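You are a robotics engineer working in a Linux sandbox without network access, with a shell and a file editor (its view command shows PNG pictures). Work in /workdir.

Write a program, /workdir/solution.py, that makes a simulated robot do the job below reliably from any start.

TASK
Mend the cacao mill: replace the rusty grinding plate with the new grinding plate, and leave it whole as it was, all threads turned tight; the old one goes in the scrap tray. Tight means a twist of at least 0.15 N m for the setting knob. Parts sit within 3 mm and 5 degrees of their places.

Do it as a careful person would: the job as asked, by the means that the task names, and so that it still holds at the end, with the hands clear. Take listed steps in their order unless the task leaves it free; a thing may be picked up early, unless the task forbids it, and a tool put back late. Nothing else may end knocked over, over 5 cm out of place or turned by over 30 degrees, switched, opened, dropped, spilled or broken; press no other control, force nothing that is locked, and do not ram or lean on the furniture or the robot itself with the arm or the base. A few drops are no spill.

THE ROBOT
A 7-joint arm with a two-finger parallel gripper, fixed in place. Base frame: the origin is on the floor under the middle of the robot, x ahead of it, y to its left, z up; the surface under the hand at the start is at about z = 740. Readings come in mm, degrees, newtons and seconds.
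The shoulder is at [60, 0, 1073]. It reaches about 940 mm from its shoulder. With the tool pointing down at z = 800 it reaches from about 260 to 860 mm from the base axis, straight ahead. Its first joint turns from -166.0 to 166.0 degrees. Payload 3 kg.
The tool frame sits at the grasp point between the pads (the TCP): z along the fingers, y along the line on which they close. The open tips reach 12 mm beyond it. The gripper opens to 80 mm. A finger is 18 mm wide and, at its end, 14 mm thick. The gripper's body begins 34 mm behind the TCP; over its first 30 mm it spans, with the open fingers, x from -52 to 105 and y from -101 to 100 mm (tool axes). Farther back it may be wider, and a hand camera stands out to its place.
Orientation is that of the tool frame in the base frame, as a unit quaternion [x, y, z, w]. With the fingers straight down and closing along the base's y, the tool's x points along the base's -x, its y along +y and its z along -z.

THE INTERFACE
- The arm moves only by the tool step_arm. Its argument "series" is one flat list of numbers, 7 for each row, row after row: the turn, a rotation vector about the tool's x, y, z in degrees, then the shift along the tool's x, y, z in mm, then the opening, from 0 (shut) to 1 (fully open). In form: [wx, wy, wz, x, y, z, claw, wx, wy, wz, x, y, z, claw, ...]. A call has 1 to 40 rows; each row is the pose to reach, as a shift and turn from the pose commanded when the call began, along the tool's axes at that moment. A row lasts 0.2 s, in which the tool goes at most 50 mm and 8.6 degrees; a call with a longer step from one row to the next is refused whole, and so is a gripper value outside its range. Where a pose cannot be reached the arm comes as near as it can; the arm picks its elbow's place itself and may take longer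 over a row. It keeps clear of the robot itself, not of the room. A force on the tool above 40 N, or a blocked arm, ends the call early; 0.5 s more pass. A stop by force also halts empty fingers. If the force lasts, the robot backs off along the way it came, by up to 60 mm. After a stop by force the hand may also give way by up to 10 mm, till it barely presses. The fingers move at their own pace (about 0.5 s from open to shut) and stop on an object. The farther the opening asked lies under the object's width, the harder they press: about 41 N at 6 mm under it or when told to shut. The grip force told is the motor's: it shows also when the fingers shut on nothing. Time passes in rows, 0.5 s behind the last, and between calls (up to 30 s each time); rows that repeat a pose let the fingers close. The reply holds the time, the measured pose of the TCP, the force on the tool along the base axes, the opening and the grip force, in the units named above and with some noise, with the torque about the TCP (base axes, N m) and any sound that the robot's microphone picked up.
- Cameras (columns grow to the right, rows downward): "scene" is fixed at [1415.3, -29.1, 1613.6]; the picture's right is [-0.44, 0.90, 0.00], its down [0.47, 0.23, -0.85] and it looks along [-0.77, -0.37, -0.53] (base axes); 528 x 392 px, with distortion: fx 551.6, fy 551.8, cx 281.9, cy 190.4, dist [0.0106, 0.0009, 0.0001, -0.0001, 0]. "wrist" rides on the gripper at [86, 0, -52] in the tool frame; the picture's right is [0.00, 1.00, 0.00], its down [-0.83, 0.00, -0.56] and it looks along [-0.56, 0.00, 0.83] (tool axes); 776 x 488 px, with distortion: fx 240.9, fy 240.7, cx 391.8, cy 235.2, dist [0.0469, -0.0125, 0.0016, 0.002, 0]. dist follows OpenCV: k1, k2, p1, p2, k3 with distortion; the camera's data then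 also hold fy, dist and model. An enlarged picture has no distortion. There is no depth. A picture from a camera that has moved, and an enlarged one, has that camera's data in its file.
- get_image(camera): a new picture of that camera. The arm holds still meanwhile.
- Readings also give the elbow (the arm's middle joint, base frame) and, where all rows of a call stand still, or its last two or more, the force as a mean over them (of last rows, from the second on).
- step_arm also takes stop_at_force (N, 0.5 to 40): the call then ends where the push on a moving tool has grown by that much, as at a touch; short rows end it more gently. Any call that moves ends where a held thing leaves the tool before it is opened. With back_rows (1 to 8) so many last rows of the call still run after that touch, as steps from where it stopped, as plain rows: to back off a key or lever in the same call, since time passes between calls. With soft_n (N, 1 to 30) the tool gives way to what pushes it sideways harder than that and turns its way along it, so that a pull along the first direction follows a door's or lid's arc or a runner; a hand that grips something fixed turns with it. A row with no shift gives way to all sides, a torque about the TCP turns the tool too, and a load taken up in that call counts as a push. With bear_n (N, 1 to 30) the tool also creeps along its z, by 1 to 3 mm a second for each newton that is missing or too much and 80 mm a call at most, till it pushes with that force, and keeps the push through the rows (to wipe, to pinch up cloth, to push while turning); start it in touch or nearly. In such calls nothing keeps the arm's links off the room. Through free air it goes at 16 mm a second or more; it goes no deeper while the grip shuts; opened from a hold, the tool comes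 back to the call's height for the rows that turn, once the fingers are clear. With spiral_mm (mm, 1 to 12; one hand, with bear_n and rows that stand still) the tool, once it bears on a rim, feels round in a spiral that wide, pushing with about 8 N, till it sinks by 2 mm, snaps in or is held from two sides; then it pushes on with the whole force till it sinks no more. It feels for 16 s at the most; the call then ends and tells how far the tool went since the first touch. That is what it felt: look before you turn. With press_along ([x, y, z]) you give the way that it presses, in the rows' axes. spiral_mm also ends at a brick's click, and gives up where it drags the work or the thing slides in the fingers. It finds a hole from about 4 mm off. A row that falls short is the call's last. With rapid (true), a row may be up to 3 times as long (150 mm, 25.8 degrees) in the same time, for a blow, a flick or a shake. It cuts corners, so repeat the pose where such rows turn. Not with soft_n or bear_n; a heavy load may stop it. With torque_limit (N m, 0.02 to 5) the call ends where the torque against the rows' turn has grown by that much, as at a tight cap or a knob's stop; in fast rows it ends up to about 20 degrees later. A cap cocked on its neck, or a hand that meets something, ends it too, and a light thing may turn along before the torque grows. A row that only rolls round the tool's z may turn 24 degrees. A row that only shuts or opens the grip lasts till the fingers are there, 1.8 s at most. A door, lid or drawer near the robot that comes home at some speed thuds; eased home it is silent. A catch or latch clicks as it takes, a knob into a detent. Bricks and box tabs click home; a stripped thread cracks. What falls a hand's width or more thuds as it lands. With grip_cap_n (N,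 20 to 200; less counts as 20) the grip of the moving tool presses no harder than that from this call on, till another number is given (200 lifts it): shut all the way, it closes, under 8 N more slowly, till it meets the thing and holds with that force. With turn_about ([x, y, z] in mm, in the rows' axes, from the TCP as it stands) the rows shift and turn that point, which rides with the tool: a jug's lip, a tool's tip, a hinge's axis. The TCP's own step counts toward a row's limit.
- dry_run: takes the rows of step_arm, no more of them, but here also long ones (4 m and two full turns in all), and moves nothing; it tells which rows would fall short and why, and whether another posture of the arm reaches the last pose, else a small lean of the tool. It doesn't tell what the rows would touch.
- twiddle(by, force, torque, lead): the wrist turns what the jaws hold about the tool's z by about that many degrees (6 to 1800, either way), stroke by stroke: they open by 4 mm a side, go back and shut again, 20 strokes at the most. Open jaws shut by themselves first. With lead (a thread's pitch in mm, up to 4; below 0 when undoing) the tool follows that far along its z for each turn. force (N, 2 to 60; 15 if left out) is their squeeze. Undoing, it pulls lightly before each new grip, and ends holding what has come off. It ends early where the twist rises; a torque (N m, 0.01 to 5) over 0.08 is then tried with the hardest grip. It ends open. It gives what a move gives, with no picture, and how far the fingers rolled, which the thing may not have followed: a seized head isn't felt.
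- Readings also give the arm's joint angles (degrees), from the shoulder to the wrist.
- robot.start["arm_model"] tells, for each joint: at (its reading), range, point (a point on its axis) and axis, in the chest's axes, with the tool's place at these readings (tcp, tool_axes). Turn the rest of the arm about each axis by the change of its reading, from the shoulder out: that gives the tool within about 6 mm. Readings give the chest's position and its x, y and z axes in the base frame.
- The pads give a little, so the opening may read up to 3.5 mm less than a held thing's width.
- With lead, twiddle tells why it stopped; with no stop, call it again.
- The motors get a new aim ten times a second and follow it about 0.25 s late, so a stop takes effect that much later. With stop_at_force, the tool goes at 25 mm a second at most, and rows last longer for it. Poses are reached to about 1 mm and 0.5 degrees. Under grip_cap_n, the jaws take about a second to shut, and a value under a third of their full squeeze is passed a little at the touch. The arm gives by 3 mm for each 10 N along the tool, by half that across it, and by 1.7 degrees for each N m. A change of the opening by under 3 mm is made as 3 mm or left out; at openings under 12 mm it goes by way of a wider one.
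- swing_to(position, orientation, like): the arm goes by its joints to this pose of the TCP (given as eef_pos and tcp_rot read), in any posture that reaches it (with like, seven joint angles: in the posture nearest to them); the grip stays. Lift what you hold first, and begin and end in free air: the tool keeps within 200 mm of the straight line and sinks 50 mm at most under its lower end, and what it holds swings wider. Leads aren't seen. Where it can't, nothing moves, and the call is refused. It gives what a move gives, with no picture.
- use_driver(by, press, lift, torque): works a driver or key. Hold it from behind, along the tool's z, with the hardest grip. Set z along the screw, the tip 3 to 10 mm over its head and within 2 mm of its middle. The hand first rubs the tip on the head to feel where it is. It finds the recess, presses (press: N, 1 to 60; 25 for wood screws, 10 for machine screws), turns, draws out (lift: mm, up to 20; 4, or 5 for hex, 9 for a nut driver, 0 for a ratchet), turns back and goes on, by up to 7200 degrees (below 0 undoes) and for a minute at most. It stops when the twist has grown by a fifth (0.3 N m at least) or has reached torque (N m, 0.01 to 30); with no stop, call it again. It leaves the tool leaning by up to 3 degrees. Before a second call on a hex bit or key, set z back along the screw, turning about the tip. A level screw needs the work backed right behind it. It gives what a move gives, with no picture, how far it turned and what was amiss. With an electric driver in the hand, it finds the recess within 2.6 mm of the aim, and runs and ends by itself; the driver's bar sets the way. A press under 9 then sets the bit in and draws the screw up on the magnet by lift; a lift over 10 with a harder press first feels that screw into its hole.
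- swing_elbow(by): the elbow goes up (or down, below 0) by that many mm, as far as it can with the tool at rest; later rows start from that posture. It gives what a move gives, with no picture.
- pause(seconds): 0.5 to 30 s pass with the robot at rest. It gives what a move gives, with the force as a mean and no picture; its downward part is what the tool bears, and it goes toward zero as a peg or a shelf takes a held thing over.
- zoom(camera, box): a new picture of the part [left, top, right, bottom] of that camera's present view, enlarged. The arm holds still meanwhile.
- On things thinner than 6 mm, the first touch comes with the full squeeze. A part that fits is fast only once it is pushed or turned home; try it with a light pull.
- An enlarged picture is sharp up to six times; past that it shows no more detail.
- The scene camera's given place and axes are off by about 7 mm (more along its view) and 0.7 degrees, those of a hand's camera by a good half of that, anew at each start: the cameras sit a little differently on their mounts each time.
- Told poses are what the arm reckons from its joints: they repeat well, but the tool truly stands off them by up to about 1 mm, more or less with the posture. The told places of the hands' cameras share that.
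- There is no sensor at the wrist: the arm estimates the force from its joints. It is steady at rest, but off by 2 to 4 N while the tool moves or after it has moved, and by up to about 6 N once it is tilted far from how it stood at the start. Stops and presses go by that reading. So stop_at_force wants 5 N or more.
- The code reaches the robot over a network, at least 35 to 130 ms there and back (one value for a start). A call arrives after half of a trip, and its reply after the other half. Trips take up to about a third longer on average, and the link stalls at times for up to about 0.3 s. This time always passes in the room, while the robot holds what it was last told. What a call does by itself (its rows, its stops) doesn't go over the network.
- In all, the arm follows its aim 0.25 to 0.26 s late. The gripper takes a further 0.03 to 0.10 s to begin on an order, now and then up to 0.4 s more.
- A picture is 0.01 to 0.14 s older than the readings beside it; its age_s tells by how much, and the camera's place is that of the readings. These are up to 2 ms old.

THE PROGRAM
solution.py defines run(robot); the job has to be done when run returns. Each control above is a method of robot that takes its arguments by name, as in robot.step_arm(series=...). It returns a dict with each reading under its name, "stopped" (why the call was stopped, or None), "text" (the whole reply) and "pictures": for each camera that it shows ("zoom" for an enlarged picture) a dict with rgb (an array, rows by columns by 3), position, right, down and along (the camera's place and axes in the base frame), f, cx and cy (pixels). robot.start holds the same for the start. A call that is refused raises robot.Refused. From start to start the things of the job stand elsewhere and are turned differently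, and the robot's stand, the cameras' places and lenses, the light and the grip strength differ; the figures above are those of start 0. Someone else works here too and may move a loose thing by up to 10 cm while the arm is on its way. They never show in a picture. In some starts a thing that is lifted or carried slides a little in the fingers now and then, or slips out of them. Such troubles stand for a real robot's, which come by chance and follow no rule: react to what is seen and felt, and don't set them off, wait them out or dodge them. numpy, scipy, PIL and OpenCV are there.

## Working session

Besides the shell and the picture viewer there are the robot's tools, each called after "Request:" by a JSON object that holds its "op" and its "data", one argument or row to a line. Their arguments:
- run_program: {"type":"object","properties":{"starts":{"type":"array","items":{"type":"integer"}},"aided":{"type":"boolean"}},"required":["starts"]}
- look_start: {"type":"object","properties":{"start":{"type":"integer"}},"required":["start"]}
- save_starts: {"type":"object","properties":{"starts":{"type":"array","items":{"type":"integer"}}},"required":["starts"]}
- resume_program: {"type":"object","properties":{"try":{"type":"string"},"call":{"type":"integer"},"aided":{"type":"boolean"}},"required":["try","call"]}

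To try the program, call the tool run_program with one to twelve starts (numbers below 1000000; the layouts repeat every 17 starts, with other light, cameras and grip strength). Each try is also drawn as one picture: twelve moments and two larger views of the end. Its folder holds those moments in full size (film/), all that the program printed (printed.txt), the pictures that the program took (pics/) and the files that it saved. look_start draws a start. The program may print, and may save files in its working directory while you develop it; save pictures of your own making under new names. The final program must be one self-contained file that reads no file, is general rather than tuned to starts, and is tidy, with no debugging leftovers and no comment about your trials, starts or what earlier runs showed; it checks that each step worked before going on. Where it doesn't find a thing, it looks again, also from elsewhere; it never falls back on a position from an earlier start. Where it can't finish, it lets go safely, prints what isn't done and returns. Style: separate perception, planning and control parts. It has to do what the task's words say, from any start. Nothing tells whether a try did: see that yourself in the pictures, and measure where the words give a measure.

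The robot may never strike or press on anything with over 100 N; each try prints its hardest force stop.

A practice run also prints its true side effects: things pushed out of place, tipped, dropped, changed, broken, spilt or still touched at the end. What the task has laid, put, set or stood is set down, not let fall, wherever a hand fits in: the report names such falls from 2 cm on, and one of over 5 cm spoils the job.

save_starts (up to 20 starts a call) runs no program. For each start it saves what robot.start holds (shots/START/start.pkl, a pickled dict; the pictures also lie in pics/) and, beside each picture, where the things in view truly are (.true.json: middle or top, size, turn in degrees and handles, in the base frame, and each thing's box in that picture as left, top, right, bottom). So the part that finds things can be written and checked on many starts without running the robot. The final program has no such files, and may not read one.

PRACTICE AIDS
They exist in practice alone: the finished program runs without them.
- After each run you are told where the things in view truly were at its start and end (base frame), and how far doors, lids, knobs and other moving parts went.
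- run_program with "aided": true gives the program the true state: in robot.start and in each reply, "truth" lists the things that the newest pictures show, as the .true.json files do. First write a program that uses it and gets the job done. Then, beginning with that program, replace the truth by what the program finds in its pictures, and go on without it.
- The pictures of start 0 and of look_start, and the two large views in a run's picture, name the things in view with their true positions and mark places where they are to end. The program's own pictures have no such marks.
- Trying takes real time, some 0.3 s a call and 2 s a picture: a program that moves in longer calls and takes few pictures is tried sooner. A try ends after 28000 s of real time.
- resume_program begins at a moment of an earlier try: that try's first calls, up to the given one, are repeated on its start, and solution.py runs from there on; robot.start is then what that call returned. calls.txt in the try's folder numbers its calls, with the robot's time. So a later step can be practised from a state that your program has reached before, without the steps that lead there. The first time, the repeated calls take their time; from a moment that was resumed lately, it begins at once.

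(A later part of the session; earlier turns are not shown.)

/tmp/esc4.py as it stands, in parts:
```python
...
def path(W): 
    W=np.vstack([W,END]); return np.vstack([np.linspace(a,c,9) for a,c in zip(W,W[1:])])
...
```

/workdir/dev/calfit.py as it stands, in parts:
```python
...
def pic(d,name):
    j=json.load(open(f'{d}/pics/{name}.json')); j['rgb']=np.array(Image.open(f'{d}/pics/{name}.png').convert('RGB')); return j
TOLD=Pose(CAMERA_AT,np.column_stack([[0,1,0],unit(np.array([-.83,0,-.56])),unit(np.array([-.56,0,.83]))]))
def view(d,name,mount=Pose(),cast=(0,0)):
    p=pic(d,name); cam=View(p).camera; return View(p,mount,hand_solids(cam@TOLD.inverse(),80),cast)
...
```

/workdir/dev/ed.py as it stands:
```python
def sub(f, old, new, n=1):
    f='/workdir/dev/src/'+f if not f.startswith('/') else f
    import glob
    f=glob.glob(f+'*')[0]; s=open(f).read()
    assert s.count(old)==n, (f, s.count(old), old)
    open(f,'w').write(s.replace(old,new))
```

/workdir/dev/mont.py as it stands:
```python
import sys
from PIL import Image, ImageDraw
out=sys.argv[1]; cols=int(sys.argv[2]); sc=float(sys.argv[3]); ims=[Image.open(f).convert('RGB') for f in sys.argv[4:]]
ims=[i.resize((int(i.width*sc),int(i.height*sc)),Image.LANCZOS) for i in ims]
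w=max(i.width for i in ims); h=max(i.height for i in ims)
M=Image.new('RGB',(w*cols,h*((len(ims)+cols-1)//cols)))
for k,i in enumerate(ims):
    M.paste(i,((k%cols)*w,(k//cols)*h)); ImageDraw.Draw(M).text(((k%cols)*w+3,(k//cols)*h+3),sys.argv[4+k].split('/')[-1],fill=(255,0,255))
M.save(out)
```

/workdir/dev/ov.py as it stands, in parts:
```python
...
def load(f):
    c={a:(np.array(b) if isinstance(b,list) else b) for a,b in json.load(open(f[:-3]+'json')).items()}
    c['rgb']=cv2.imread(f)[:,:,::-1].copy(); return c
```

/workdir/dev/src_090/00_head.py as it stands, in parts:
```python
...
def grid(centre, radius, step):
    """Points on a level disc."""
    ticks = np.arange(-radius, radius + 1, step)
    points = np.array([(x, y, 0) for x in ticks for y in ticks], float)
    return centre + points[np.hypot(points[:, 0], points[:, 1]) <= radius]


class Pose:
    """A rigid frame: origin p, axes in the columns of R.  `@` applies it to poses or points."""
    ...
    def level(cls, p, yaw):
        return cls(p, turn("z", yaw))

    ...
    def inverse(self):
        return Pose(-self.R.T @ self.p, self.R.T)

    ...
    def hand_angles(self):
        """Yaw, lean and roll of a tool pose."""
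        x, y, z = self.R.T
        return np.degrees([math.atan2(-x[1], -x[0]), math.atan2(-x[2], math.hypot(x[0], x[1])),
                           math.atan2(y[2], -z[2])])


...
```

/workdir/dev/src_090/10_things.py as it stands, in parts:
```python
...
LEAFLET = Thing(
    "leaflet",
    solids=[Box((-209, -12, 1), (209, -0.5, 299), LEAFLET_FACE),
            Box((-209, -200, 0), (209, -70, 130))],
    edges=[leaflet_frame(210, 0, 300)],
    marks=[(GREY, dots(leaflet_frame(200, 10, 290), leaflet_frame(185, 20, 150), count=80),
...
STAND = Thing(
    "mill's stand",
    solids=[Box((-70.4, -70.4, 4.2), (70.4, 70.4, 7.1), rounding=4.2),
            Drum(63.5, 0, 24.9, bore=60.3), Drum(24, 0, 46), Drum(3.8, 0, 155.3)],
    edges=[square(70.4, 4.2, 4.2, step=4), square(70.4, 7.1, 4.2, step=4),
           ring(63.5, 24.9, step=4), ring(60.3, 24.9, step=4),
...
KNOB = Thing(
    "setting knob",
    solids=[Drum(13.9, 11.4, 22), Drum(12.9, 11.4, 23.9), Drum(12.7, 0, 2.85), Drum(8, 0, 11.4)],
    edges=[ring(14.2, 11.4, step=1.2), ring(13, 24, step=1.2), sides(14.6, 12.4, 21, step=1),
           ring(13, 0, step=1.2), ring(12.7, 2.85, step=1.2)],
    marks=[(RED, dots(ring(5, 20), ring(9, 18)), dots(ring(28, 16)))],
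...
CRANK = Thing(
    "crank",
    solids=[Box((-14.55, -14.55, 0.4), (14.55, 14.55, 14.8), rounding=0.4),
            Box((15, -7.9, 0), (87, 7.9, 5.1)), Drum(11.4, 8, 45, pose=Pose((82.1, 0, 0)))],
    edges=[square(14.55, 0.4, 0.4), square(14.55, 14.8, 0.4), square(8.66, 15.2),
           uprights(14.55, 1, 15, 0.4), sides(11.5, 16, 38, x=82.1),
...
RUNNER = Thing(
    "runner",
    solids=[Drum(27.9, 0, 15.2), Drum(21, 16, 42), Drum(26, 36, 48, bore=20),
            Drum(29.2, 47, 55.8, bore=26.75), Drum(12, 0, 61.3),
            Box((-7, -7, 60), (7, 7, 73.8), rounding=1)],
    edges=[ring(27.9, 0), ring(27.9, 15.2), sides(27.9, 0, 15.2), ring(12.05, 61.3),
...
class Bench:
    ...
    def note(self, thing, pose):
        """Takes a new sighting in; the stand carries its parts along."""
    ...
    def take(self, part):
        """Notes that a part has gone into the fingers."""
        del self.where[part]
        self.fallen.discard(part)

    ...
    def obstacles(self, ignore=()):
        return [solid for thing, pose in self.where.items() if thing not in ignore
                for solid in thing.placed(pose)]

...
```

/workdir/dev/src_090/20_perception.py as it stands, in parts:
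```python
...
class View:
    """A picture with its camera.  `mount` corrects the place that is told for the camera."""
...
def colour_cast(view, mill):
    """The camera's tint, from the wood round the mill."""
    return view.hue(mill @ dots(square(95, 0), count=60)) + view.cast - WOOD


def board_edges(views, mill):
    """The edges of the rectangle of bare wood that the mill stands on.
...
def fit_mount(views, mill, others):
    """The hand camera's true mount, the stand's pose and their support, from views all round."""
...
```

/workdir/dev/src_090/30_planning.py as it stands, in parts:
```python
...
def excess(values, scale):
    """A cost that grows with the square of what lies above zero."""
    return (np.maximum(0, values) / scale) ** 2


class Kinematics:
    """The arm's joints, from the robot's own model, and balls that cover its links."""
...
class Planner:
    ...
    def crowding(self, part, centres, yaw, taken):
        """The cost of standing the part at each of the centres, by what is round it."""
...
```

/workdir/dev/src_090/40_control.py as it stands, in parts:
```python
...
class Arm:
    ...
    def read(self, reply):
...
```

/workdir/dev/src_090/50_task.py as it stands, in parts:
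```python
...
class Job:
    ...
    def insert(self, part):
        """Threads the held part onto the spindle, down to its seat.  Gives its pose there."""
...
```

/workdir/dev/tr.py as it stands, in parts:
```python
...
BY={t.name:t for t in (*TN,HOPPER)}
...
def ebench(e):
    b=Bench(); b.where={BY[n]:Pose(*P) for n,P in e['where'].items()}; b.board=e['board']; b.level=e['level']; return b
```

```bash
cd /workdir; python - <<'E'
import sys; sys.path.insert(0,'/workdir/dev')
from ed import sub
sub('30','''        costs = excess(70 - gap, 25) + excess(50 - edge, 20) + excess(reach - 765, 14)
        if part is KNOB:    # it rolls far if it is dropped
            costs += excess(140 - edge, 35)
''','''        costs = self.cramp(gap) + excess(50 - edge, 20) + excess(15 - edge, 4)
        costs += np.where((edge > 2) & (reach > 330), excess(reach - 765, 14), np.inf)
        if part is KNOB:    # it rolls far if it is dropped
            costs += excess(140 - edge, 35)
        if part in (KNOB, CRANK) and RUNNER in bench.mill:
            costs += self.crowding_out(RUNNER, centres, feet, radii)
''')
sub('30','''        return np.where((edge > 15) & (gap > 20) & (reach > 330) & (reach < 830), costs, np.inf)
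''','''        return np.where(reach < 850, costs, np.inf)

    def crowding_out(self, part, centres, feet, radii):
        """For each row of discs: the cost of the best place that it leaves for a round part."""
        costs = self.crowding(part, centres, 0, ())
        spots = costs.argsort()[:150]
        away = np.linalg.norm((feet[:, :, None] - centres[spots])[..., :2], axis=-1)
        gaps = (away - radii[:, None]).min(axis=1) - part.footprint[0][2]
        return np.minimum((costs[spots] + self.cramp(gaps)).min(axis=1), 100)

    @staticmethod
    def cramp(gap):
        """The cost of standing a part that near to another thing."""
        return np.where(gap > 8, excess(70 - gap, 25) + excess(20 - gap, 3), np.inf)
''')
E
time N=6 python dev/parkmc.py
```

```text
 0 front 102 | knob c 1.5 | crank g 61 e 20 r643 c 0.9 | runner g 51 e 35 r768 c 0.5 | old  0.7 new  1.1 relay 0.0 []
 1 front 162 | knob c 0.5 | crank g 51 e 41 r673 c 0.5 | runner g 66 e 47 r756 c 0.5 | old  0.7 new  1.8 relay 2.0 []
 2 front 158 | knob c 0.5 | crank g 73 e 47 r687 c 0.6 | runner g 56 e 42 r571 c 0.5 | old  0.6 new  1.9 relay 0.0 []
 3 front  89 | knob c 1.0 | crank g 58 e 26 r681 c 1.3 | runner g 49 e 31 r778 c 0.6 | old  0.7 new  1.7 relay 0.0 []
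 4 front 189 | knob c 0.9 | crank g 58 e 30 r760 c 0.7 | runner g 64 e 51 r433 c 1.7 | old  0.7 new  1.8 relay 0.0 []
 5 front 128 | knob c 2.1 | crank g 31 e 22 r774 c 0.9 | runner g 41 e 23 r755 c 0.7 | old  0.7 new  1.9 relay 1.0 []
 6 front 174 | knob c 4.7 | crank g 46 e 41 r768 c 0.9 | runner g 39 e 17 r782 c 0.7 | old  0.7 new  3.0 relay 0.0 []
 7 front 156 | knob c 0.5 | crank g 58 e 41 r672 c 0.6 | runner g 59 e 44 r768 c 0.5 | old  0.7 new  7.0 relay 1.0 []
 8 front 160 | knob c 0.7 | crank g 52 e 40 r638 c 0.6 | runner g 58 e 65 r767 c 0.6 | old  0.6 new  0.7 relay 0.0 []
 9 front 116 | knob c 1.8 | crank g 47 e 24 r760 c 0.8 | runner g 36 e 28 r599 c 0.5 | old  0.7 new  0.8 relay 0.0 []
10 front 139 | knob c 0.5 | crank g 50 e 38 r657 c 0.6 | runner g 56 e 49 r766 c 0.5 | old  0.7 new  2.5 relay 0.0 []
11 front 140 | knob c 2.7 | crank g 64 e 19 r769 c 0.7 | runner g 46 e 30 r618 c 0.7 | old  0.7 new  1.3 relay 0.0 []
12 front 103 | knob c 1.4 | crank g 44 e 25 r622 c 1.9 | runner g 46 e 44 r759 c 2.2 | old  0.7 new  2.6 relay 0.0 []
13 front 201 | knob c 0.9 | crank g 51 e 40 r741 c 0.5 | runner g 64 e 41 r431 c 1.8 | old  0.7 new  1.2 relay 0.0 []
14 front 114 | knob c 2.2 | crank g 42 e 23 r663 c 0.8 | runner g 49 e 34 r771 c 0.5 | old  0.7 new  1.3 relay 1.0 []
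15 front 103 | knob c 1.3 | crank g 35 e 22 r643 c 0.5 | runner g 35 e 15 r769 c 0.7 | old  0.8 new  1.9 relay 0.0 []
16 front 116 | knob c 1.9 | crank g 44 e 24 r754 c 0.6 | runner g 38 e 21 r773 c 0.5 | old  0.7 new  1.8 relay 0.0 []
dead ends 0 of 102
real	2m19.549s
user	4m26.839s
sys	0m4.463s
```

```bash
cd /workdir; MOVE=100 N=10 SRC=src_090 python dev/parkmc.py | grep -v "\[\]" | cut -c1-260;  MOVE=100 N=10 python dev/parkmc.py | cut -c1-260
```

```text
dead ends 0 of 170
 0 front  99 | knob c 2.4 | crank g 35 e 22 r741 c 1.5 | runner g 51 e 35 r768 c 0.5 | old  0.7 new  1.7 relay 0.0 []
 1 front 158 | knob c 0.5 | crank g 51 e 41 r693 c 0.5 | runner g 59 e 47 r756 c 0.5 | old  0.7 new  3.9 relay 1.1 []
 2 front 155 | knob c 0.6 | crank g 73 e 45 r687 c 0.6 | runner g 56 e 42 r571 c 0.5 | old  0.6 new  8.4 relay 0.1 []
 3 front  75 | knob c 1.9 | crank g 39 e 23 r760 c 1.5 | runner g 36 e 23 r778 c 0.6 | old  0.7 new  5.2 relay 0.0 []
 4 front 102 | knob c 1.6 | crank g 47 e 30 r760 c 0.8 | runner g 49 e 32 r779 c 2.4 | old  0.7 new  2.5 relay 0.0 []
 5 front 105 | knob c 2.7 | crank g 43 e 22 r774 c 1.2 | runner g 42 e 16 r755 c 2.0 | old  0.7 new  3.6 relay 0.4 []
 6 front 174 | knob c 4.5 | crank g 24 e 26 r762 c 1.5 | runner g 39 e 21 r782 c 0.7 | old  0.7 new  4.5 relay 0.0 []
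 7 front 156 | knob c 0.5 | crank g 58 e 41 r672 c 0.6 | runner g 59 e 44 r768 c 0.5 | old  0.7 new 10.4 relay 0.3 []
 8 front 147 | knob c 0.7 | crank g 52 e 37 r638 c 0.6 | runner g 58 e 45 r767 c 1.0 | old  0.6 new  0.7 relay 0.0 []
 9 front  90 | knob c 1.8 | crank g 32 e 25 r760 c 1.5 | runner g 18 e 28 r779 c 0.6 | old  0.7 new  1.2 relay 0.0 []
10 front 137 | knob c 0.6 | crank g 50 e 35 r670 c 0.7 | runner g 56 e 49 r766 c 0.5 | old  0.7 new  2.6 relay 0.0 []
11 front  85 | knob c 2.6 | crank g 24 e 22 r769 c 1.7 | runner g 44 e 15 r769 c 3.5 | old  0.7 new  3.4 relay 0.0 []
12 front  78 | knob c 1.9 | crank g 44 e 26 r690 c 2.3 | runner g 46 e 28 r759 c 2.2 | old  0.7 new  3.4 relay 0.0 []
13 front  99 | knob c 1.0 | crank g 44 e 25 r741 c 1.0 | runner g 41 e 26 r768 c 2.4 | old  0.7 new  4.1 relay 0.0 []
14 front 108 | knob c 2.2 | crank g 42 e 23 r733 c 0.8 | runner g 49 e 26 r771 c 1.5 | old  0.7 new  4.2 relay 0.6 []
15 front  68 | knob c 2.7 | crank g 38 e 21 r769 c 1.3 | runner g 35 e 14 r769 c 1.8 | old  0.8 new  2.2 relay 0.2 []
16 front  77 | knob c 1.4 | crank g 26 e 26 r747 c 1.6 | runner g 38 e 13 r773 c 0.5 | old  0.7 new  2.5 relay 0.1 []
dead ends 0 of 170
```

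```bash
cd /workdir; cat > /tmp/t678.py <<'E'
import sys; sys.path.insert(0,'/workdir/dev')
from calfit import *
import os
BY[LEAFLET.name]=LEAFLET
d='/workdir/runs/091_start678'
D=pickle.load(open('/workdir/dev/layouts.pkl','rb')); _,st,e=D[15]; b=ebench(e); K=Kinematics(st)
S=b.where[STAND]; mill=Pose.level((705,-467,752),S.yaw)
m,stand,s=fit_mount([view(d,n+'_zoom') for n in ('010','014','017','021')],mill,b.obstacles(ignore=(STAND,))); print('mount',m.p,stand.p,s)
c0=colour_cast(view(d,'004_wrist'),stand); vs=[view(d,n+'_wrist',m,c0) for n in ('009','013','016','020','025')]; vs[-1].cast=colour_cast(vs[-1],stand)
board=board_edges(vs,stand); print('678 board\n',board,'\nusual\n',b.board, '\nshoulder',K.shoulder)
for name,B in (('678',board),('usual',b.board)):
  for src in ('src_090','src'):
    G={}
    for f in sorted(glob.glob(f'/workdir/dev/{src}/[0-3]*.py')): exec(compile(open(f).read(),f,'exec'),G.update(__name__='__main__') or G)
    bb=G['Bench'](); T={t.name:t for t in G.values() if type(t).__name__=='Thing'}; bb.where={T[n]:G['Pose'](*P) for n,P in e['where'].items()}; bb.board=B; bb.level=752
    bb.note(G['STAND'],G['Pose'](stand.p,stand.R)); bb.note(G['KNOB'],G['Pose'].level((566.5,-367.5,752),0)); bb.note(G['CRANK'],G['Pose'].level((744.5,-327,752),180)); bb.take(G['RUNNER'])
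    pl=G['Planner'](G['Kinematics'](st),bb); C=grid(stand.p,440,20); c=pl.crowding(G['RUNNER'],C,0,()); k=c.argsort()[:3]
    print(name,src,np.isfinite(c).sum(),C[k,:2].round().tolist(),c[k])
E
python /tmp/t678.py
```

```text
mount [-1.07  3.39 -3.59] [ 705.47 -466.54  752.09] 0.5939174835862402
678 board
 [[   -1.       0.     310.4 ]
 [    0.       1.     261.13]
 [   -0.      -1.    -589.13]
 [    1.      -0.   -1106.4 ]] 
usual
 [[   -1.       0.01   310.45]
 [    0.01     1.     257.44]
 [   -0.01    -1.    -588.2 ]
 [    1.      -0.01 -1107.33]] 
shoulder [  60.     0.1 1073.1]
678 src_090 0 [[265.0, -467.0], [285.0, -587.0], [285.0, -567.0]] [inf inf inf]
678 src 54 [[525.0, -307.0], [505.0, -307.0], [585.0, -307.0]] [7.05 7.05 7.42]
usual src_090 11 [[505.0, -307.0], [525.0, -307.0], [585.0, -307.0]] [6.75 6.75 7.16]
usual src 54 [[505.0, -307.0], [525.0, -307.0], [585.0, -307.0]] [6.75 6.75 7.16]
```

```bash
cd /workdir; cat runs/091_start675/printed.txt | head -5; grep -v "step_arm$\|zoom$\|get_image$\|twiddle$" runs/091_start675/calls.txt | head; python - <<'E'
import sys; sys.path.insert(0,'/workdir/dev')
from calfit import *
d='/workdir/runs/091_start675'
for f in sorted(glob.glob(d+'/pics/*.json')):
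    n=f.split('/')[-1][:-5]
    if 150<=int(n[:3])<=400 and 'scene' not in n:
        T=View(pic(d,n)).camera@TOLD.inverse(); print(n[:5],*T.p.round().astype(int),*T.hand_angles.round().astype(int)[:2],end=' | ')
E
```

```text
Done: find the mill, the tray and the new plate
Done: unscrew the setting knob
Setback: the crank slipped out of the fingers
Setback: the crank slipped out of the fingers
Done: take off the crank
156_z 12 720 893 135 1 | 162_z 11 720 938 135 0 | 164_w -50 561 823 135 -4 | 165_z -50 561 823 135 -4 | 171_w -50 561 827 135 -4 | 172_z -50 561 827 135 -4 | 174_z -50 565 822 134 0 | 187_w -50 564 828 134 0 | 188_z -50 564 828 134 0 | 190_z -54 568 822 133 1 | 200_z -54 568 822 133 0 | 202_w -50 562 821 133 0 | 203_z -50 563 821 133 0 | 209_z -51 561 821 133 0 | 212_z 9 721 998 135 0 | 220_z 10 722 891 135 0 | 228_z 10 722 997 135 0 | 231_w -168 721 874 135 0 | 232_z -168 721 874 135 0 | 238_z -169 720 874 135 0 | 241_z 10 722 938 15 -42 | 250_z 10 722 817 15 -42 | 254_z 10 722 939 15 -42 | 258_w 179 523 848 38 -42 | 259_z 179 523 848 38 -42 | 260_z 179 523 848 38 -42 | 261_z 179 523 848 38 -42 | 262_z 179 523 848 38 -42 | 263_z 179 523 848 38 -42 | 264_z 179 523 848 38 -42 | 267_z 140 564 829 129 -31 | 273_z 140 565 829 128 -31 | 275_z 180 497 822 90 -3 | 277_z 184 489 823 90 -3 | 278_z 184 489 823 90 -3 | 284_z 184 488 822 90 -3 | 287_z 138 629 816 -9 -42 | 291_z 138 628 772 -9 -42 | 301_w 137 628 829 -8 -41 | 302_z 137 628 829 -8 -41 | 305_z 137 627 814 158 0 | 315_z 138 626 814 158 0 | 317_w 151 641 814 158 0 | 318_z 151 641 814 158 0 | 324_z 151 642 814 158 0 | 327_z 151 642 816 -7 -42 | 332_z 150 643 771 -7 -42 | 340_z 150 642 816 -6 -42 | 342_z 10 722 937 15 -42 | 343_z 10 722 938 15 -42 | 355_z 10 722 939 15 -41 | 357_z -104 739 899 15 -20 | 358_z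 -103 738 899 15 -20 | 360_z -170 721 874 46 -10 | 368_z -170 721 830 44 -10 | 376_z -169 720 875 45 -10 | 378_z 9 721 998 46 -10 | 379_z 9 721 998 46 -10 | 388_z 9 722 998 47 -10 | 389_z 9 722 998 47 -10 | 390_z 9 722 998 47 -10 | 392_z -51 563 822 133 0 | 399_z -51 563 766 133 0 | 
```

```bash
cd /workdir; P=runs/091_start675/pics; python dev/mont.py /tmp/m.png 4 0.42 $P/165_zoom.png $P/172_zoom.png $P/174_zoom.png $P/188_zoom.png $P/259_zoom.png $P/267_zoom.png $P/275_zoom.png $P/277_zoom.png; python - <<'E'
L=[l.split() for l in open('/workdir/runs/091_start675/calls.txt')]
print(' '.join('%s:%s%s'%(l[0],l[1],l[3][0]) for l in L[135:250]))
E
```

```text
136:365.7s 137:365.8z 138:369.8s 139:369.9g 140:370.1z 141:372.1s 142:373.2s 143:375.0s 144:377.0s 145:377.1g 146:379.8z 147:386.5s 148:386.6z 149:388.2s 150:390.8s 151:391.8s 152:392.8s 153:393.8s 154:394.7s 155:395.7s 156:397.3s 157:399.2s 158:401.0s 159:402.1s 160:402.2g 161:405.3z 162:411.8s 163:411.9z 164:413.5s 165:416.1s 166:417.1s 167:418.1s 168:419.1s 169:420.1s 170:421.7s 171:424.1s 172:424.2z 173:426.0s 174:426.1g 175:426.3z 176:428.2s 177:430.4s 178:431.5s 179:433.1s 180:434.9s 181:435.0z 182:442.2s 183:442.3z 184:445.5s 185:448.1s 186:449.1s 187:450.1s 188:451.1s 189:452.1s 190:453.1s 191:453.1z 192:454.4s 193:455.4s 194:456.4s 195:457.4s 196:458.4s 197:459.9s 198:463.9s 199:464.0z 200:468.7s 201:468.8g 202:469.0z 203:470.8s 204:473.0s 205:474.1s 206:475.7s 207:477.3s 208:477.4z 209:484.4s 210:485.6s 211:485.7z 212:489.2s 213:491.8s 214:492.8s 215:493.8s 216:494.8s 217:495.8s 218:496.9s 219:497.0z 220:498.2s 221:499.8s 222:504.2s 223:504.3z 224:508.5s 225:510.3s 226:511.3s 227:511.4g 228:511.6z 229:512.7z 230:513.8z 231:514.8z 232:516.1z 233:519.6z 234:538.0s 235:538.1z 236:539.6s 237:542.2s 238:543.2s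 239:544.8s 240:547.0s 241:547.1z 242:551.1s 243:551.2z 244:553.3s 245:553.5z 246:553.8z 247:555.7s 248:557.7s 249:558.8s 250:560.4s
```

View /tmp/m.png

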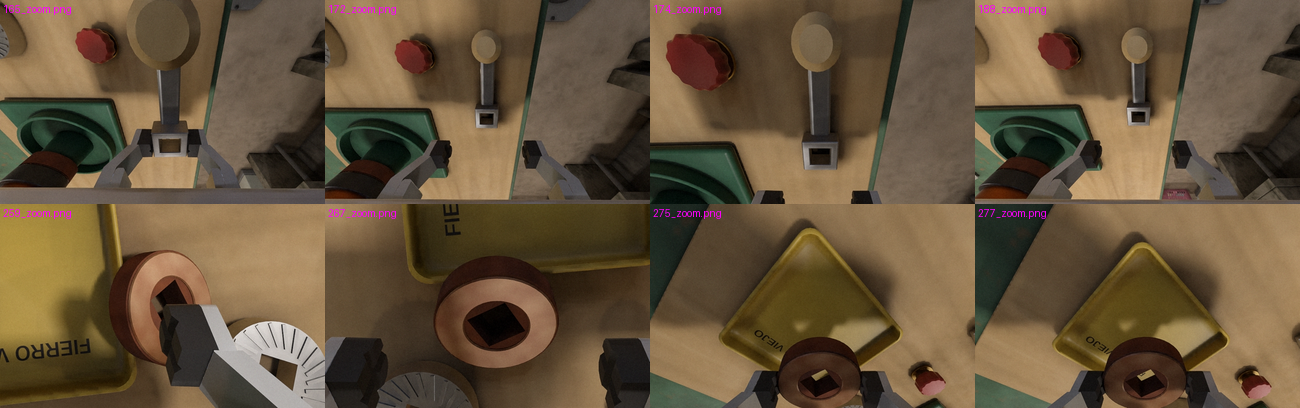

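```bash
cd /workdir; cp solution.py /tmp/solution_090.py; cat > solution.py <<'E'
def run(robot):
    s = robot.start
    print(s.get("stopped"), s.get("eef_pos"), s.get("ft_force"), s.get("opening"))
E
```

```text
(no output)
```

Request:
{"op": "resume_program", "data": {
  "try": "091_start675",
  "call": 233
}}

```text
start 675: the program ran to its end; ended at 520 s after 0 calls; force stops 1, the hardest at 40 N; side effects: none; picture: runs/092_start675/film.png
truly, at the start (base frame, mm): grinding plate middle [136.0, 629.0, 760.0], turned 111.0 degrees; mill runner middle [8.0, 723.0, 851.0], turned -45.0 degrees; copper hopper middle [8.0, 723.0, 850.0], turned -45.0 degrees; mill crank middle [37.0, 694.0, 898.0], turned -45.0 degrees; setting knob middle [8.0, 723.0, 905.0], turned -45.0 degrees; rusty grinding plate middle [8.0, 723.0, 806.0], turned -45.0 degrees; scrap top [178.0, 496.0, 756.0], turned -45.0 degrees; scrap tray middle [178.0, 496.0, 762.0], turned -45.0 degrees; cacao mill stand middle [8.0, 723.0, 830.0], turned -45.0 degrees; cacao mill work board middle [-20.0, 694.0, 746.0], turned -45.0 degrees
truly, at the end (base frame, mm): grinding plate middle [136.0, 629.0, 760.0], turned 111.0 degrees; mill runner middle [-171.0, 722.0, 789.0], turned -45.0 degrees; copper hopper middle [-171.0, 721.0, 788.0], turned -45.0 degrees; mill crank middle [-25.0, 534.0, 775.0], turned -47.0 degrees; setting knob middle [49.0, 562.0, 764.0], turned 117.0 degrees; rusty grinding plate middle [144.0, 560.0, 772.0], turned -18.0 degrees; scrap top [183.0, 490.0, 756.0], turned -46.0 degrees; scrap tray middle [183.0, 490.0, 762.0], turned -46.0 degrees; cacao mill stand middle [9.0, 723.0, 830.0], turned -45.0 degrees; cacao mill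 work board middle [-20.0, 694.0, 746.0], turned -45.0 degrees; folded teal t-shirt middle [375.0, 279.0, 771.0], turned -44.0 degrees; folded white t-shirt middle [372.0, 280.0, 750.0], turned -46.0 degrees; leaflet middle [285.0, 869.0, 873.0], turned -57.0 degrees; yellow t-shirt middle [538.0, 466.0, 768.0], its own corners (two of the hem, then the upper outer ends) [[481.0, 434.0, 742.0], [563.0, 393.0, 742.0], [603.0, 395.0, 741.0], [449.0, 493.0, 741.0]], the middle of its top edge [623.0, 522.0, 742.0], 20% lying open
None [178.1, 522.7, 847.2] [0.8, -0.1, -1.4] 65.7
```

Request:
{"op": "resume_program", "data": {
  "try": "091_start675",
  "call": 158
}}

```text
start 675: the program ran to its end; ended at 401 s after 0 calls; force stops 1, the hardest at 40 N; side effects: none; picture: runs/093_start675/film.png
truly, at the start (base frame, mm): grinding plate middle [136.0, 629.0, 760.0], turned 111.0 degrees; mill runner middle [8.0, 723.0, 851.0], turned -45.0 degrees; copper hopper middle [8.0, 723.0, 850.0], turned -45.0 degrees; mill crank middle [37.0, 694.0, 898.0], turned -45.0 degrees; setting knob middle [8.0, 723.0, 905.0], turned -45.0 degrees; rusty grinding plate middle [8.0, 723.0, 806.0], turned -45.0 degrees; scrap top [178.0, 496.0, 756.0], turned -45.0 degrees; scrap tray middle [178.0, 496.0, 762.0], turned -45.0 degrees; cacao mill stand middle [8.0, 723.0, 830.0], turned -45.0 degrees; cacao mill work board middle [-20.0, 694.0, 746.0], turned -45.0 degrees
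truly, at the end (base frame, mm): grinding plate middle [136.0, 629.0, 760.0], turned 111.0 degrees; mill runner middle [9.0, 723.0, 851.0], turned -45.0 degrees; copper hopper middle [9.0, 723.0, 850.0], turned -45.0 degrees; mill crank middle [-28.0, 540.0, 775.0], turned -47.0 degrees; setting knob middle [49.0, 562.0, 764.0], turned 117.0 degrees; rusty grinding plate middle [8.0, 722.0, 806.0], turned -45.0 degrees; cacao mill work board middle [-20.0, 694.0, 746.0], turned -45.0 degrees; cacao mill stand middle [8.0, 723.0, 830.0], turned -45.0 degrees; scrap tray middle [178.0, 496.0, 762.0], turned -45.0 degrees; leaflet middle [285.0, 869.0, 873.0], turned -57.0 degrees
None [-51.1, 564.7, 814.1] [-0.1, 0.3, -2.4] 66.0
```

```bash
cd /workdir; cat solution.py | head -3; ls runs | tail -3; sed -n 1,36p runs/091_start675/calls.txt | tr '\n' ';'
```

```text
def run(robot):
    s = robot.start
    print(s.get("stopped"), s.get("eef_pos"), s.get("ft_force"), s.get("opening"))
091_start685
092_start675
093_start675
1 0.1 s get_image;2 9.9 s step_arm;3 10.0 s get_image;4 16.1 s zoom;5 19.4 s step_arm;6 19.5 s get_image;7 19.6 s zoom;8 23.5 s step_arm;9 23.6 s get_image;10 23.8 s zoom;11 27.7 s step_arm;12 27.8 s get_image;13 27.9 s zoom;14 31.9 s step_arm;15 32.0 s get_image;16 32.1 s zoom;17 39.1 s step_arm;18 42.9 s step_arm;19 44.1 s step_arm;20 44.2 s get_image;21 49.0 s get_image;22 51.1 s zoom;23 65.1 s get_image;24 66.7 s zoom;25 67.2 s get_image;26 67.4 s zoom;27 70.8 s step_arm;28 70.9 s zoom;29 72.2 s step_arm;30 74.8 s step_arm;31 75.8 s step_arm;32 76.8 s step_arm;33 77.8 s step_arm;34 78.8 s step_arm;35 79.8 s step_arm;36 79.8 s zoom;
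```

```bash
cd /workdir; python - <<'E'
L=[l.split() for l in open('/workdir/runs/091_start675/calls.txt')]
print(' '.join('%s:%s%s'%(l[0],l[1],l[3][0]) for l in L[36:138]))
import sys; sys.path.insert(0,'/workdir/dev')
from calfit import *
d='/workdir/runs/091_start675'
for f in sorted(glob.glob(d+'/pics/*.json')):
    n=f.split('/')[-1][:-5]
    if int(n[:3])<=162 and 'scene' not in n:
        T=View(pic(d,n)).camera@TOLD.inverse(); print(n[:5],*T.p.round().astype(int),*T.hand_angles.round().astype(int)[:2],end=' | ')
E
```

```text
37:81.1s 38:82.1s 39:83.1s 40:84.1s 41:85.0s 42:86.5s 43:87.4s 44:88.8s 45:88.9z 46:90.1s 47:91.1s 48:92.1s 49:93.1s 50:125.8t 51:127.4s 52:128.4s 53:130.2s 54:131.8s 55:131.9z 56:133.1s 57:134.1s 58:158.8t 59:160.4s 60:161.4s 61:163.4s 62:165.0s 63:165.1z 64:166.4s 65:167.4s 66:168.4s 67:169.3s 68:170.3s 69:195.3t 70:196.9s 71:197.9s 72:199.9s 73:201.5s 74:201.6z 75:202.8s 76:203.8s 77:204.8s 78:205.8s 79:206.8s 80:231.8t 81:233.4s 82:234.4s 83:236.4s 84:238.0s 85:238.1z 86:239.3s 87:240.3s 88:241.3s 89:242.3s 90:267.6t 91:269.2s 92:270.2s 93:272.2s 94:273.8s 95:273.9z 96:275.1s 97:276.1s 98:277.1s 99:278.1s 100:279.1s 101:304.4t 102:306.0s 103:307.0s 104:309.0s 105:310.6s 106:310.6z 107:311.9s 108:322.1t 109:323.5s 110:325.7s 111:327.5s 112:327.6z 113:332.3s 114:332.4g 115:332.5z 116:334.3s 117:336.3s 118:337.6s 119:339.5s 120:341.1s 121:341.2z 122:346.1s 123:346.2z 124:351.1s 125:353.6s 126:354.6s 127:355.6s 128:356.6s 129:357.6s 130:358.6s 131:358.7z 132:359.9s 133:360.9s 134:361.9s 135:363.5s 136:365.7s 137:365.8z 138:369.8s
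000_w 24 469 1102 0 0 | 004_w -32 704 1109 30 0 | 005_z -32 704 1109 30 0 | 008_w 69 752 969 30 0 | 009_z 69 752 969 30 0 | 012_w 9 727 980 105 15 | 013_z 9 727 980 105 15 | 015_w -56 719 969 180 1 | 016_z -56 719 970 180 1 | 019_w 11 717 957 -90 0 | 020_z 11 717 957 -90 0 | 025_w -31 698 1110 30 0 | 027_w -31 698 1110 30 0 | 028_z -31 698 1110 30 0 | 030_w -31 698 1110 30 0 | 032_z -31 698 1110 30 0 | 033_w -31 698 1110 30 0 | 034_z -31 698 1110 30 0 | 037_z 9 722 960 30 0 | 046_z 8 722 915 30 0 | 057_z 8 721 916 54 0 | 069_z 8 720 916 54 0 | 079_z 9 721 917 54 0 | 092_z 8 721 919 54 0 | 105_z 9 721 920 54 0 | 116_z 8 721 922 54 0 | 128_z 8 720 923 54 0 | 135_z 9 724 974 -130 0 | 137_w 51 564 819 -130 0 | 138_z 51 564 819 -130 0 | 145_z 50 563 819 -130 0 | 147_z 9 722 938 135 0 | 156_z 12 720 893 135 1 | 162_z 11 720 938 135 0 | 
```

Request:
{"op": "resume_program", "data": {
  "try": "091_start675",
  "call": 137
}}

```text
start 675: the program ran to its end; ended at 366 s after 0 calls; force stops 0; side effects: km crank is still touched; picture: runs/094_start675/film.png
truly, at the start (base frame, mm): grinding plate middle [136.0, 629.0, 760.0], turned 111.0 degrees; mill runner middle [8.0, 723.0, 851.0], turned -45.0 degrees; copper hopper middle [8.0, 723.0, 850.0], turned -45.0 degrees; mill crank middle [37.0, 694.0, 898.0], turned -45.0 degrees; setting knob middle [8.0, 723.0, 905.0], turned -45.0 degrees; rusty grinding plate middle [8.0, 723.0, 806.0], turned -45.0 degrees; scrap top [178.0, 496.0, 756.0], turned -45.0 degrees; scrap tray middle [178.0, 496.0, 762.0], turned -45.0 degrees; cacao mill stand middle [8.0, 723.0, 830.0], turned -45.0 degrees; cacao mill work board middle [-20.0, 694.0, 746.0], turned -45.0 degrees
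truly, at the end (base frame, mm): grinding plate middle [136.0, 629.0, 760.0], turned 111.0 degrees; mill runner middle [9.0, 723.0, 851.0], turned -45.0 degrees; copper hopper middle [9.0, 723.0, 850.0], turned -45.0 degrees; mill crank middle [37.0, 694.0, 942.0], turned -45.0 degrees; setting knob middle [49.0, 562.0, 764.0], turned 117.0 degrees; rusty grinding plate middle [8.0, 722.0, 806.0], turned -45.0 degrees; scrap top [178.0, 496.0, 756.0], turned -45.0 degrees; cacao mill stand middle [8.0, 723.0, 830.0], turned -45.0 degrees; cacao mill work board middle [-20.0, 694.0, 746.0], turned -45.0 degrees; leaflet middle [285.0, 869.0, 873.0], turned -57.0 degrees; scrap tray middle [178.0, 496.0, 762.0], turned -45.0 degrees
None [10.1, 721.0, 937.9] [1.2, -0.2, -3.2] 29.7
```

Request:
{"op": "resume_program", "data": {
  "try": "091_start675",
  "call": 142
}}

```text
start 675: the program ran to its end; ended at 374 s after 0 calls; force stops 0; side effects: km crank is still touched; picture: runs/095_start675/film.png
truly, at the start (base frame, mm): grinding plate middle [136.0, 629.0, 760.0], turned 111.0 degrees; mill runner middle [8.0, 723.0, 851.0], turned -45.0 degrees; copper hopper middle [8.0, 723.0, 850.0], turned -45.0 degrees; mill crank middle [37.0, 694.0, 898.0], turned -45.0 degrees; setting knob middle [8.0, 723.0, 905.0], turned -45.0 degrees; rusty grinding plate middle [8.0, 723.0, 806.0], turned -45.0 degrees; scrap top [178.0, 496.0, 756.0], turned -45.0 degrees; scrap tray middle [178.0, 496.0, 762.0], turned -45.0 degrees; cacao mill stand middle [8.0, 723.0, 830.0], turned -45.0 degrees; cacao mill work board middle [-20.0, 694.0, 746.0], turned -45.0 degrees
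truly, at the end (base frame, mm): grinding plate middle [136.0, 629.0, 760.0], turned 111.0 degrees; mill runner middle [9.0, 723.0, 851.0], turned -45.0 degrees; copper hopper middle [9.0, 723.0, 850.0], turned -45.0 degrees; mill crank middle [-23.0, 535.0, 775.0], turned -45.0 degrees; setting knob middle [49.0, 562.0, 764.0], turned 117.0 degrees; rusty grinding plate middle [8.0, 722.0, 806.0], turned -45.0 degrees; cacao mill work board middle [-20.0, 694.0, 746.0], turned -45.0 degrees; cacao mill stand middle [8.0, 723.0, 830.0], turned -45.0 degrees; scrap tray middle [178.0, 496.0, 762.0], turned -45.0 degrees; leaflet middle [285.0, 869.0, 873.0], turned -57.0 degrees
stopped in row 8: the force on the tool changed by as much as was asked; the commanded pose now lies on the row's line, as far along as the tool got [-49.5, 561.7, 768.4] [-0.2, -1.0, 0.6] 29.7
```

Request:
{"op": "resume_program", "data": {
  "try": "091_start675",
  "call": 150
}}

```text
start 675: the program ran to its end; ended at 391 s after 0 calls; force stops 0; side effects: km board is still touched; picture: runs/096_start675/film.png
truly, at the start (base frame, mm): grinding plate middle [136.0, 629.0, 760.0], turned 111.0 degrees; mill runner middle [8.0, 723.0, 851.0], turned -45.0 degrees; copper hopper middle [8.0, 723.0, 850.0], turned -45.0 degrees; mill crank middle [37.0, 694.0, 898.0], turned -45.0 degrees; setting knob middle [8.0, 723.0, 905.0], turned -45.0 degrees; rusty grinding plate middle [8.0, 723.0, 806.0], turned -45.0 degrees; scrap top [178.0, 496.0, 756.0], turned -45.0 degrees; scrap tray middle [178.0, 496.0, 762.0], turned -45.0 degrees; cacao mill stand middle [8.0, 723.0, 830.0], turned -45.0 degrees; cacao mill work board middle [-20.0, 694.0,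 746.0], turned -45.0 degrees
truly, at the end (base frame, mm): grinding plate middle [136.0, 629.0, 760.0], turned 111.0 degrees; mill runner middle [9.0, 723.0, 851.0], turned -45.0 degrees; copper hopper middle [9.0, 723.0, 850.0], turned -45.0 degrees; mill crank middle [-23.0, 535.0, 775.0], turned -45.0 degrees; setting knob middle [49.0, 562.0, 764.0], turned 117.0 degrees; rusty grinding plate middle [8.0, 722.0, 806.0], turned -45.0 degrees; cacao mill work board middle [-20.0, 694.0, 746.0], turned -45.0 degrees; cacao mill stand middle [8.0, 723.0, 830.0], turned -45.0 degrees; scrap tray middle [178.0, 496.0, 762.0], turned -45.0 degrees; leaflet middle [285.0, 869.0, 873.0], turned -57.0 degrees
stopped in row 7: the force on the tool changed by as much as was asked; the commanded pose now lies on the row's line, as far along as the tool got [-49.0, 565.3, 764.3] [2.4, -1.9, 1.1] 43.5
```

```bash
cd /workdir; cat solution.py | head; ls dev dev/src; diff -r dev/src dev/src_090; wc -l dev/src/*.py
```

```text
def run(robot):
    s = robot.start
    print(s.get("stopped"), s.get("eef_pos"), s.get("ft_force"), s.get("opening"))
dev:
LT.pkl
base.py
brief.py
build.sh
build_aided.sh
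bundle.py
cal.pkl
cal2.pkl
calfit.py
calset.pkl
calset.py
caltest.py
creep.py
ed.py
fallsim.py
firstroute.py
hook.py
hook_pinch.py
hop.py
hopoff.py
hopoff2.py
inject.py
last.sh
layouts.pkl
logs.py
margin.py
mkleaf.py
mock.py
mockall.sh
mont.py
moves.py
ov.py
parkmc.py
parktest.py
plansim.py
pv.py
replay.py
shp.py
solution_065.py
solution_073.py
src
src_052
src_054
src_061
src_063
src_070
src_073
src_082
src_087
src_090
src_before_tumble
src_tumble0
starts.py
stub.py
t213.py
tfall.py
tleaf.py
tprof.py
tr.py
zs.py

dev/src:
00_head.py
10_things.py
20_perception.py
30_planning.py
40_control.py
50_task.py
diff -r dev/src/30_planning.py dev/src_090/30_planning.py
365,366c365
<         costs = self.cramp(gap) + excess(50 - edge, 20) + excess(15 - edge, 4)
<         costs += np.where((edge > 2) & (reach > 330), excess(reach - 765, 14), np.inf)
---
>         costs = excess(70 - gap, 25) + excess(50 - edge, 20) + excess(reach - 765, 14)
369,370d367
<         if part in (KNOB, CRANK) and RUNNER in bench.mill:
<             costs += self.crowding_out(RUNNER, centres, feet, radii)
377,390c374
<         return np.where(reach < 850, costs, np.inf)
< 
<     def crowding_out(self, part, centres, feet, radii):
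<         """For each row of discs: the cost of the best place that it leaves for a round part."""
<         costs = self.crowding(part, centres, 0, ())
<         spots = costs.argsort()[:150]
<         away = np.linalg.norm((feet[:, :, None] - centres[spots])[..., :2], axis=-1)
<         gaps = (away - radii[:, None]).min(axis=1) - part.footprint[0][2]
<         return np.minimum((costs[spots] + self.cramp(gaps)).min(axis=1), 100)
< 
<     @staticmethod
<     def cramp(gap):
<         """The cost of standing a part that near to another thing."""
<         return np.where(gap > 8, excess(70 - gap, 25) + excess(20 - gap, 3), np.inf)
---
>         return np.where((edge > 15) & (gap > 20) & (reach > 330) & (reach < 830), costs, np.inf)
   241 dev/src/00_head.py
   300 dev/src/10_things.py
   568 dev/src/20_perception.py
   484 dev/src/30_planning.py
   121 dev/src/40_control.py
   595 dev/src/50_task.py
  2309 total
```

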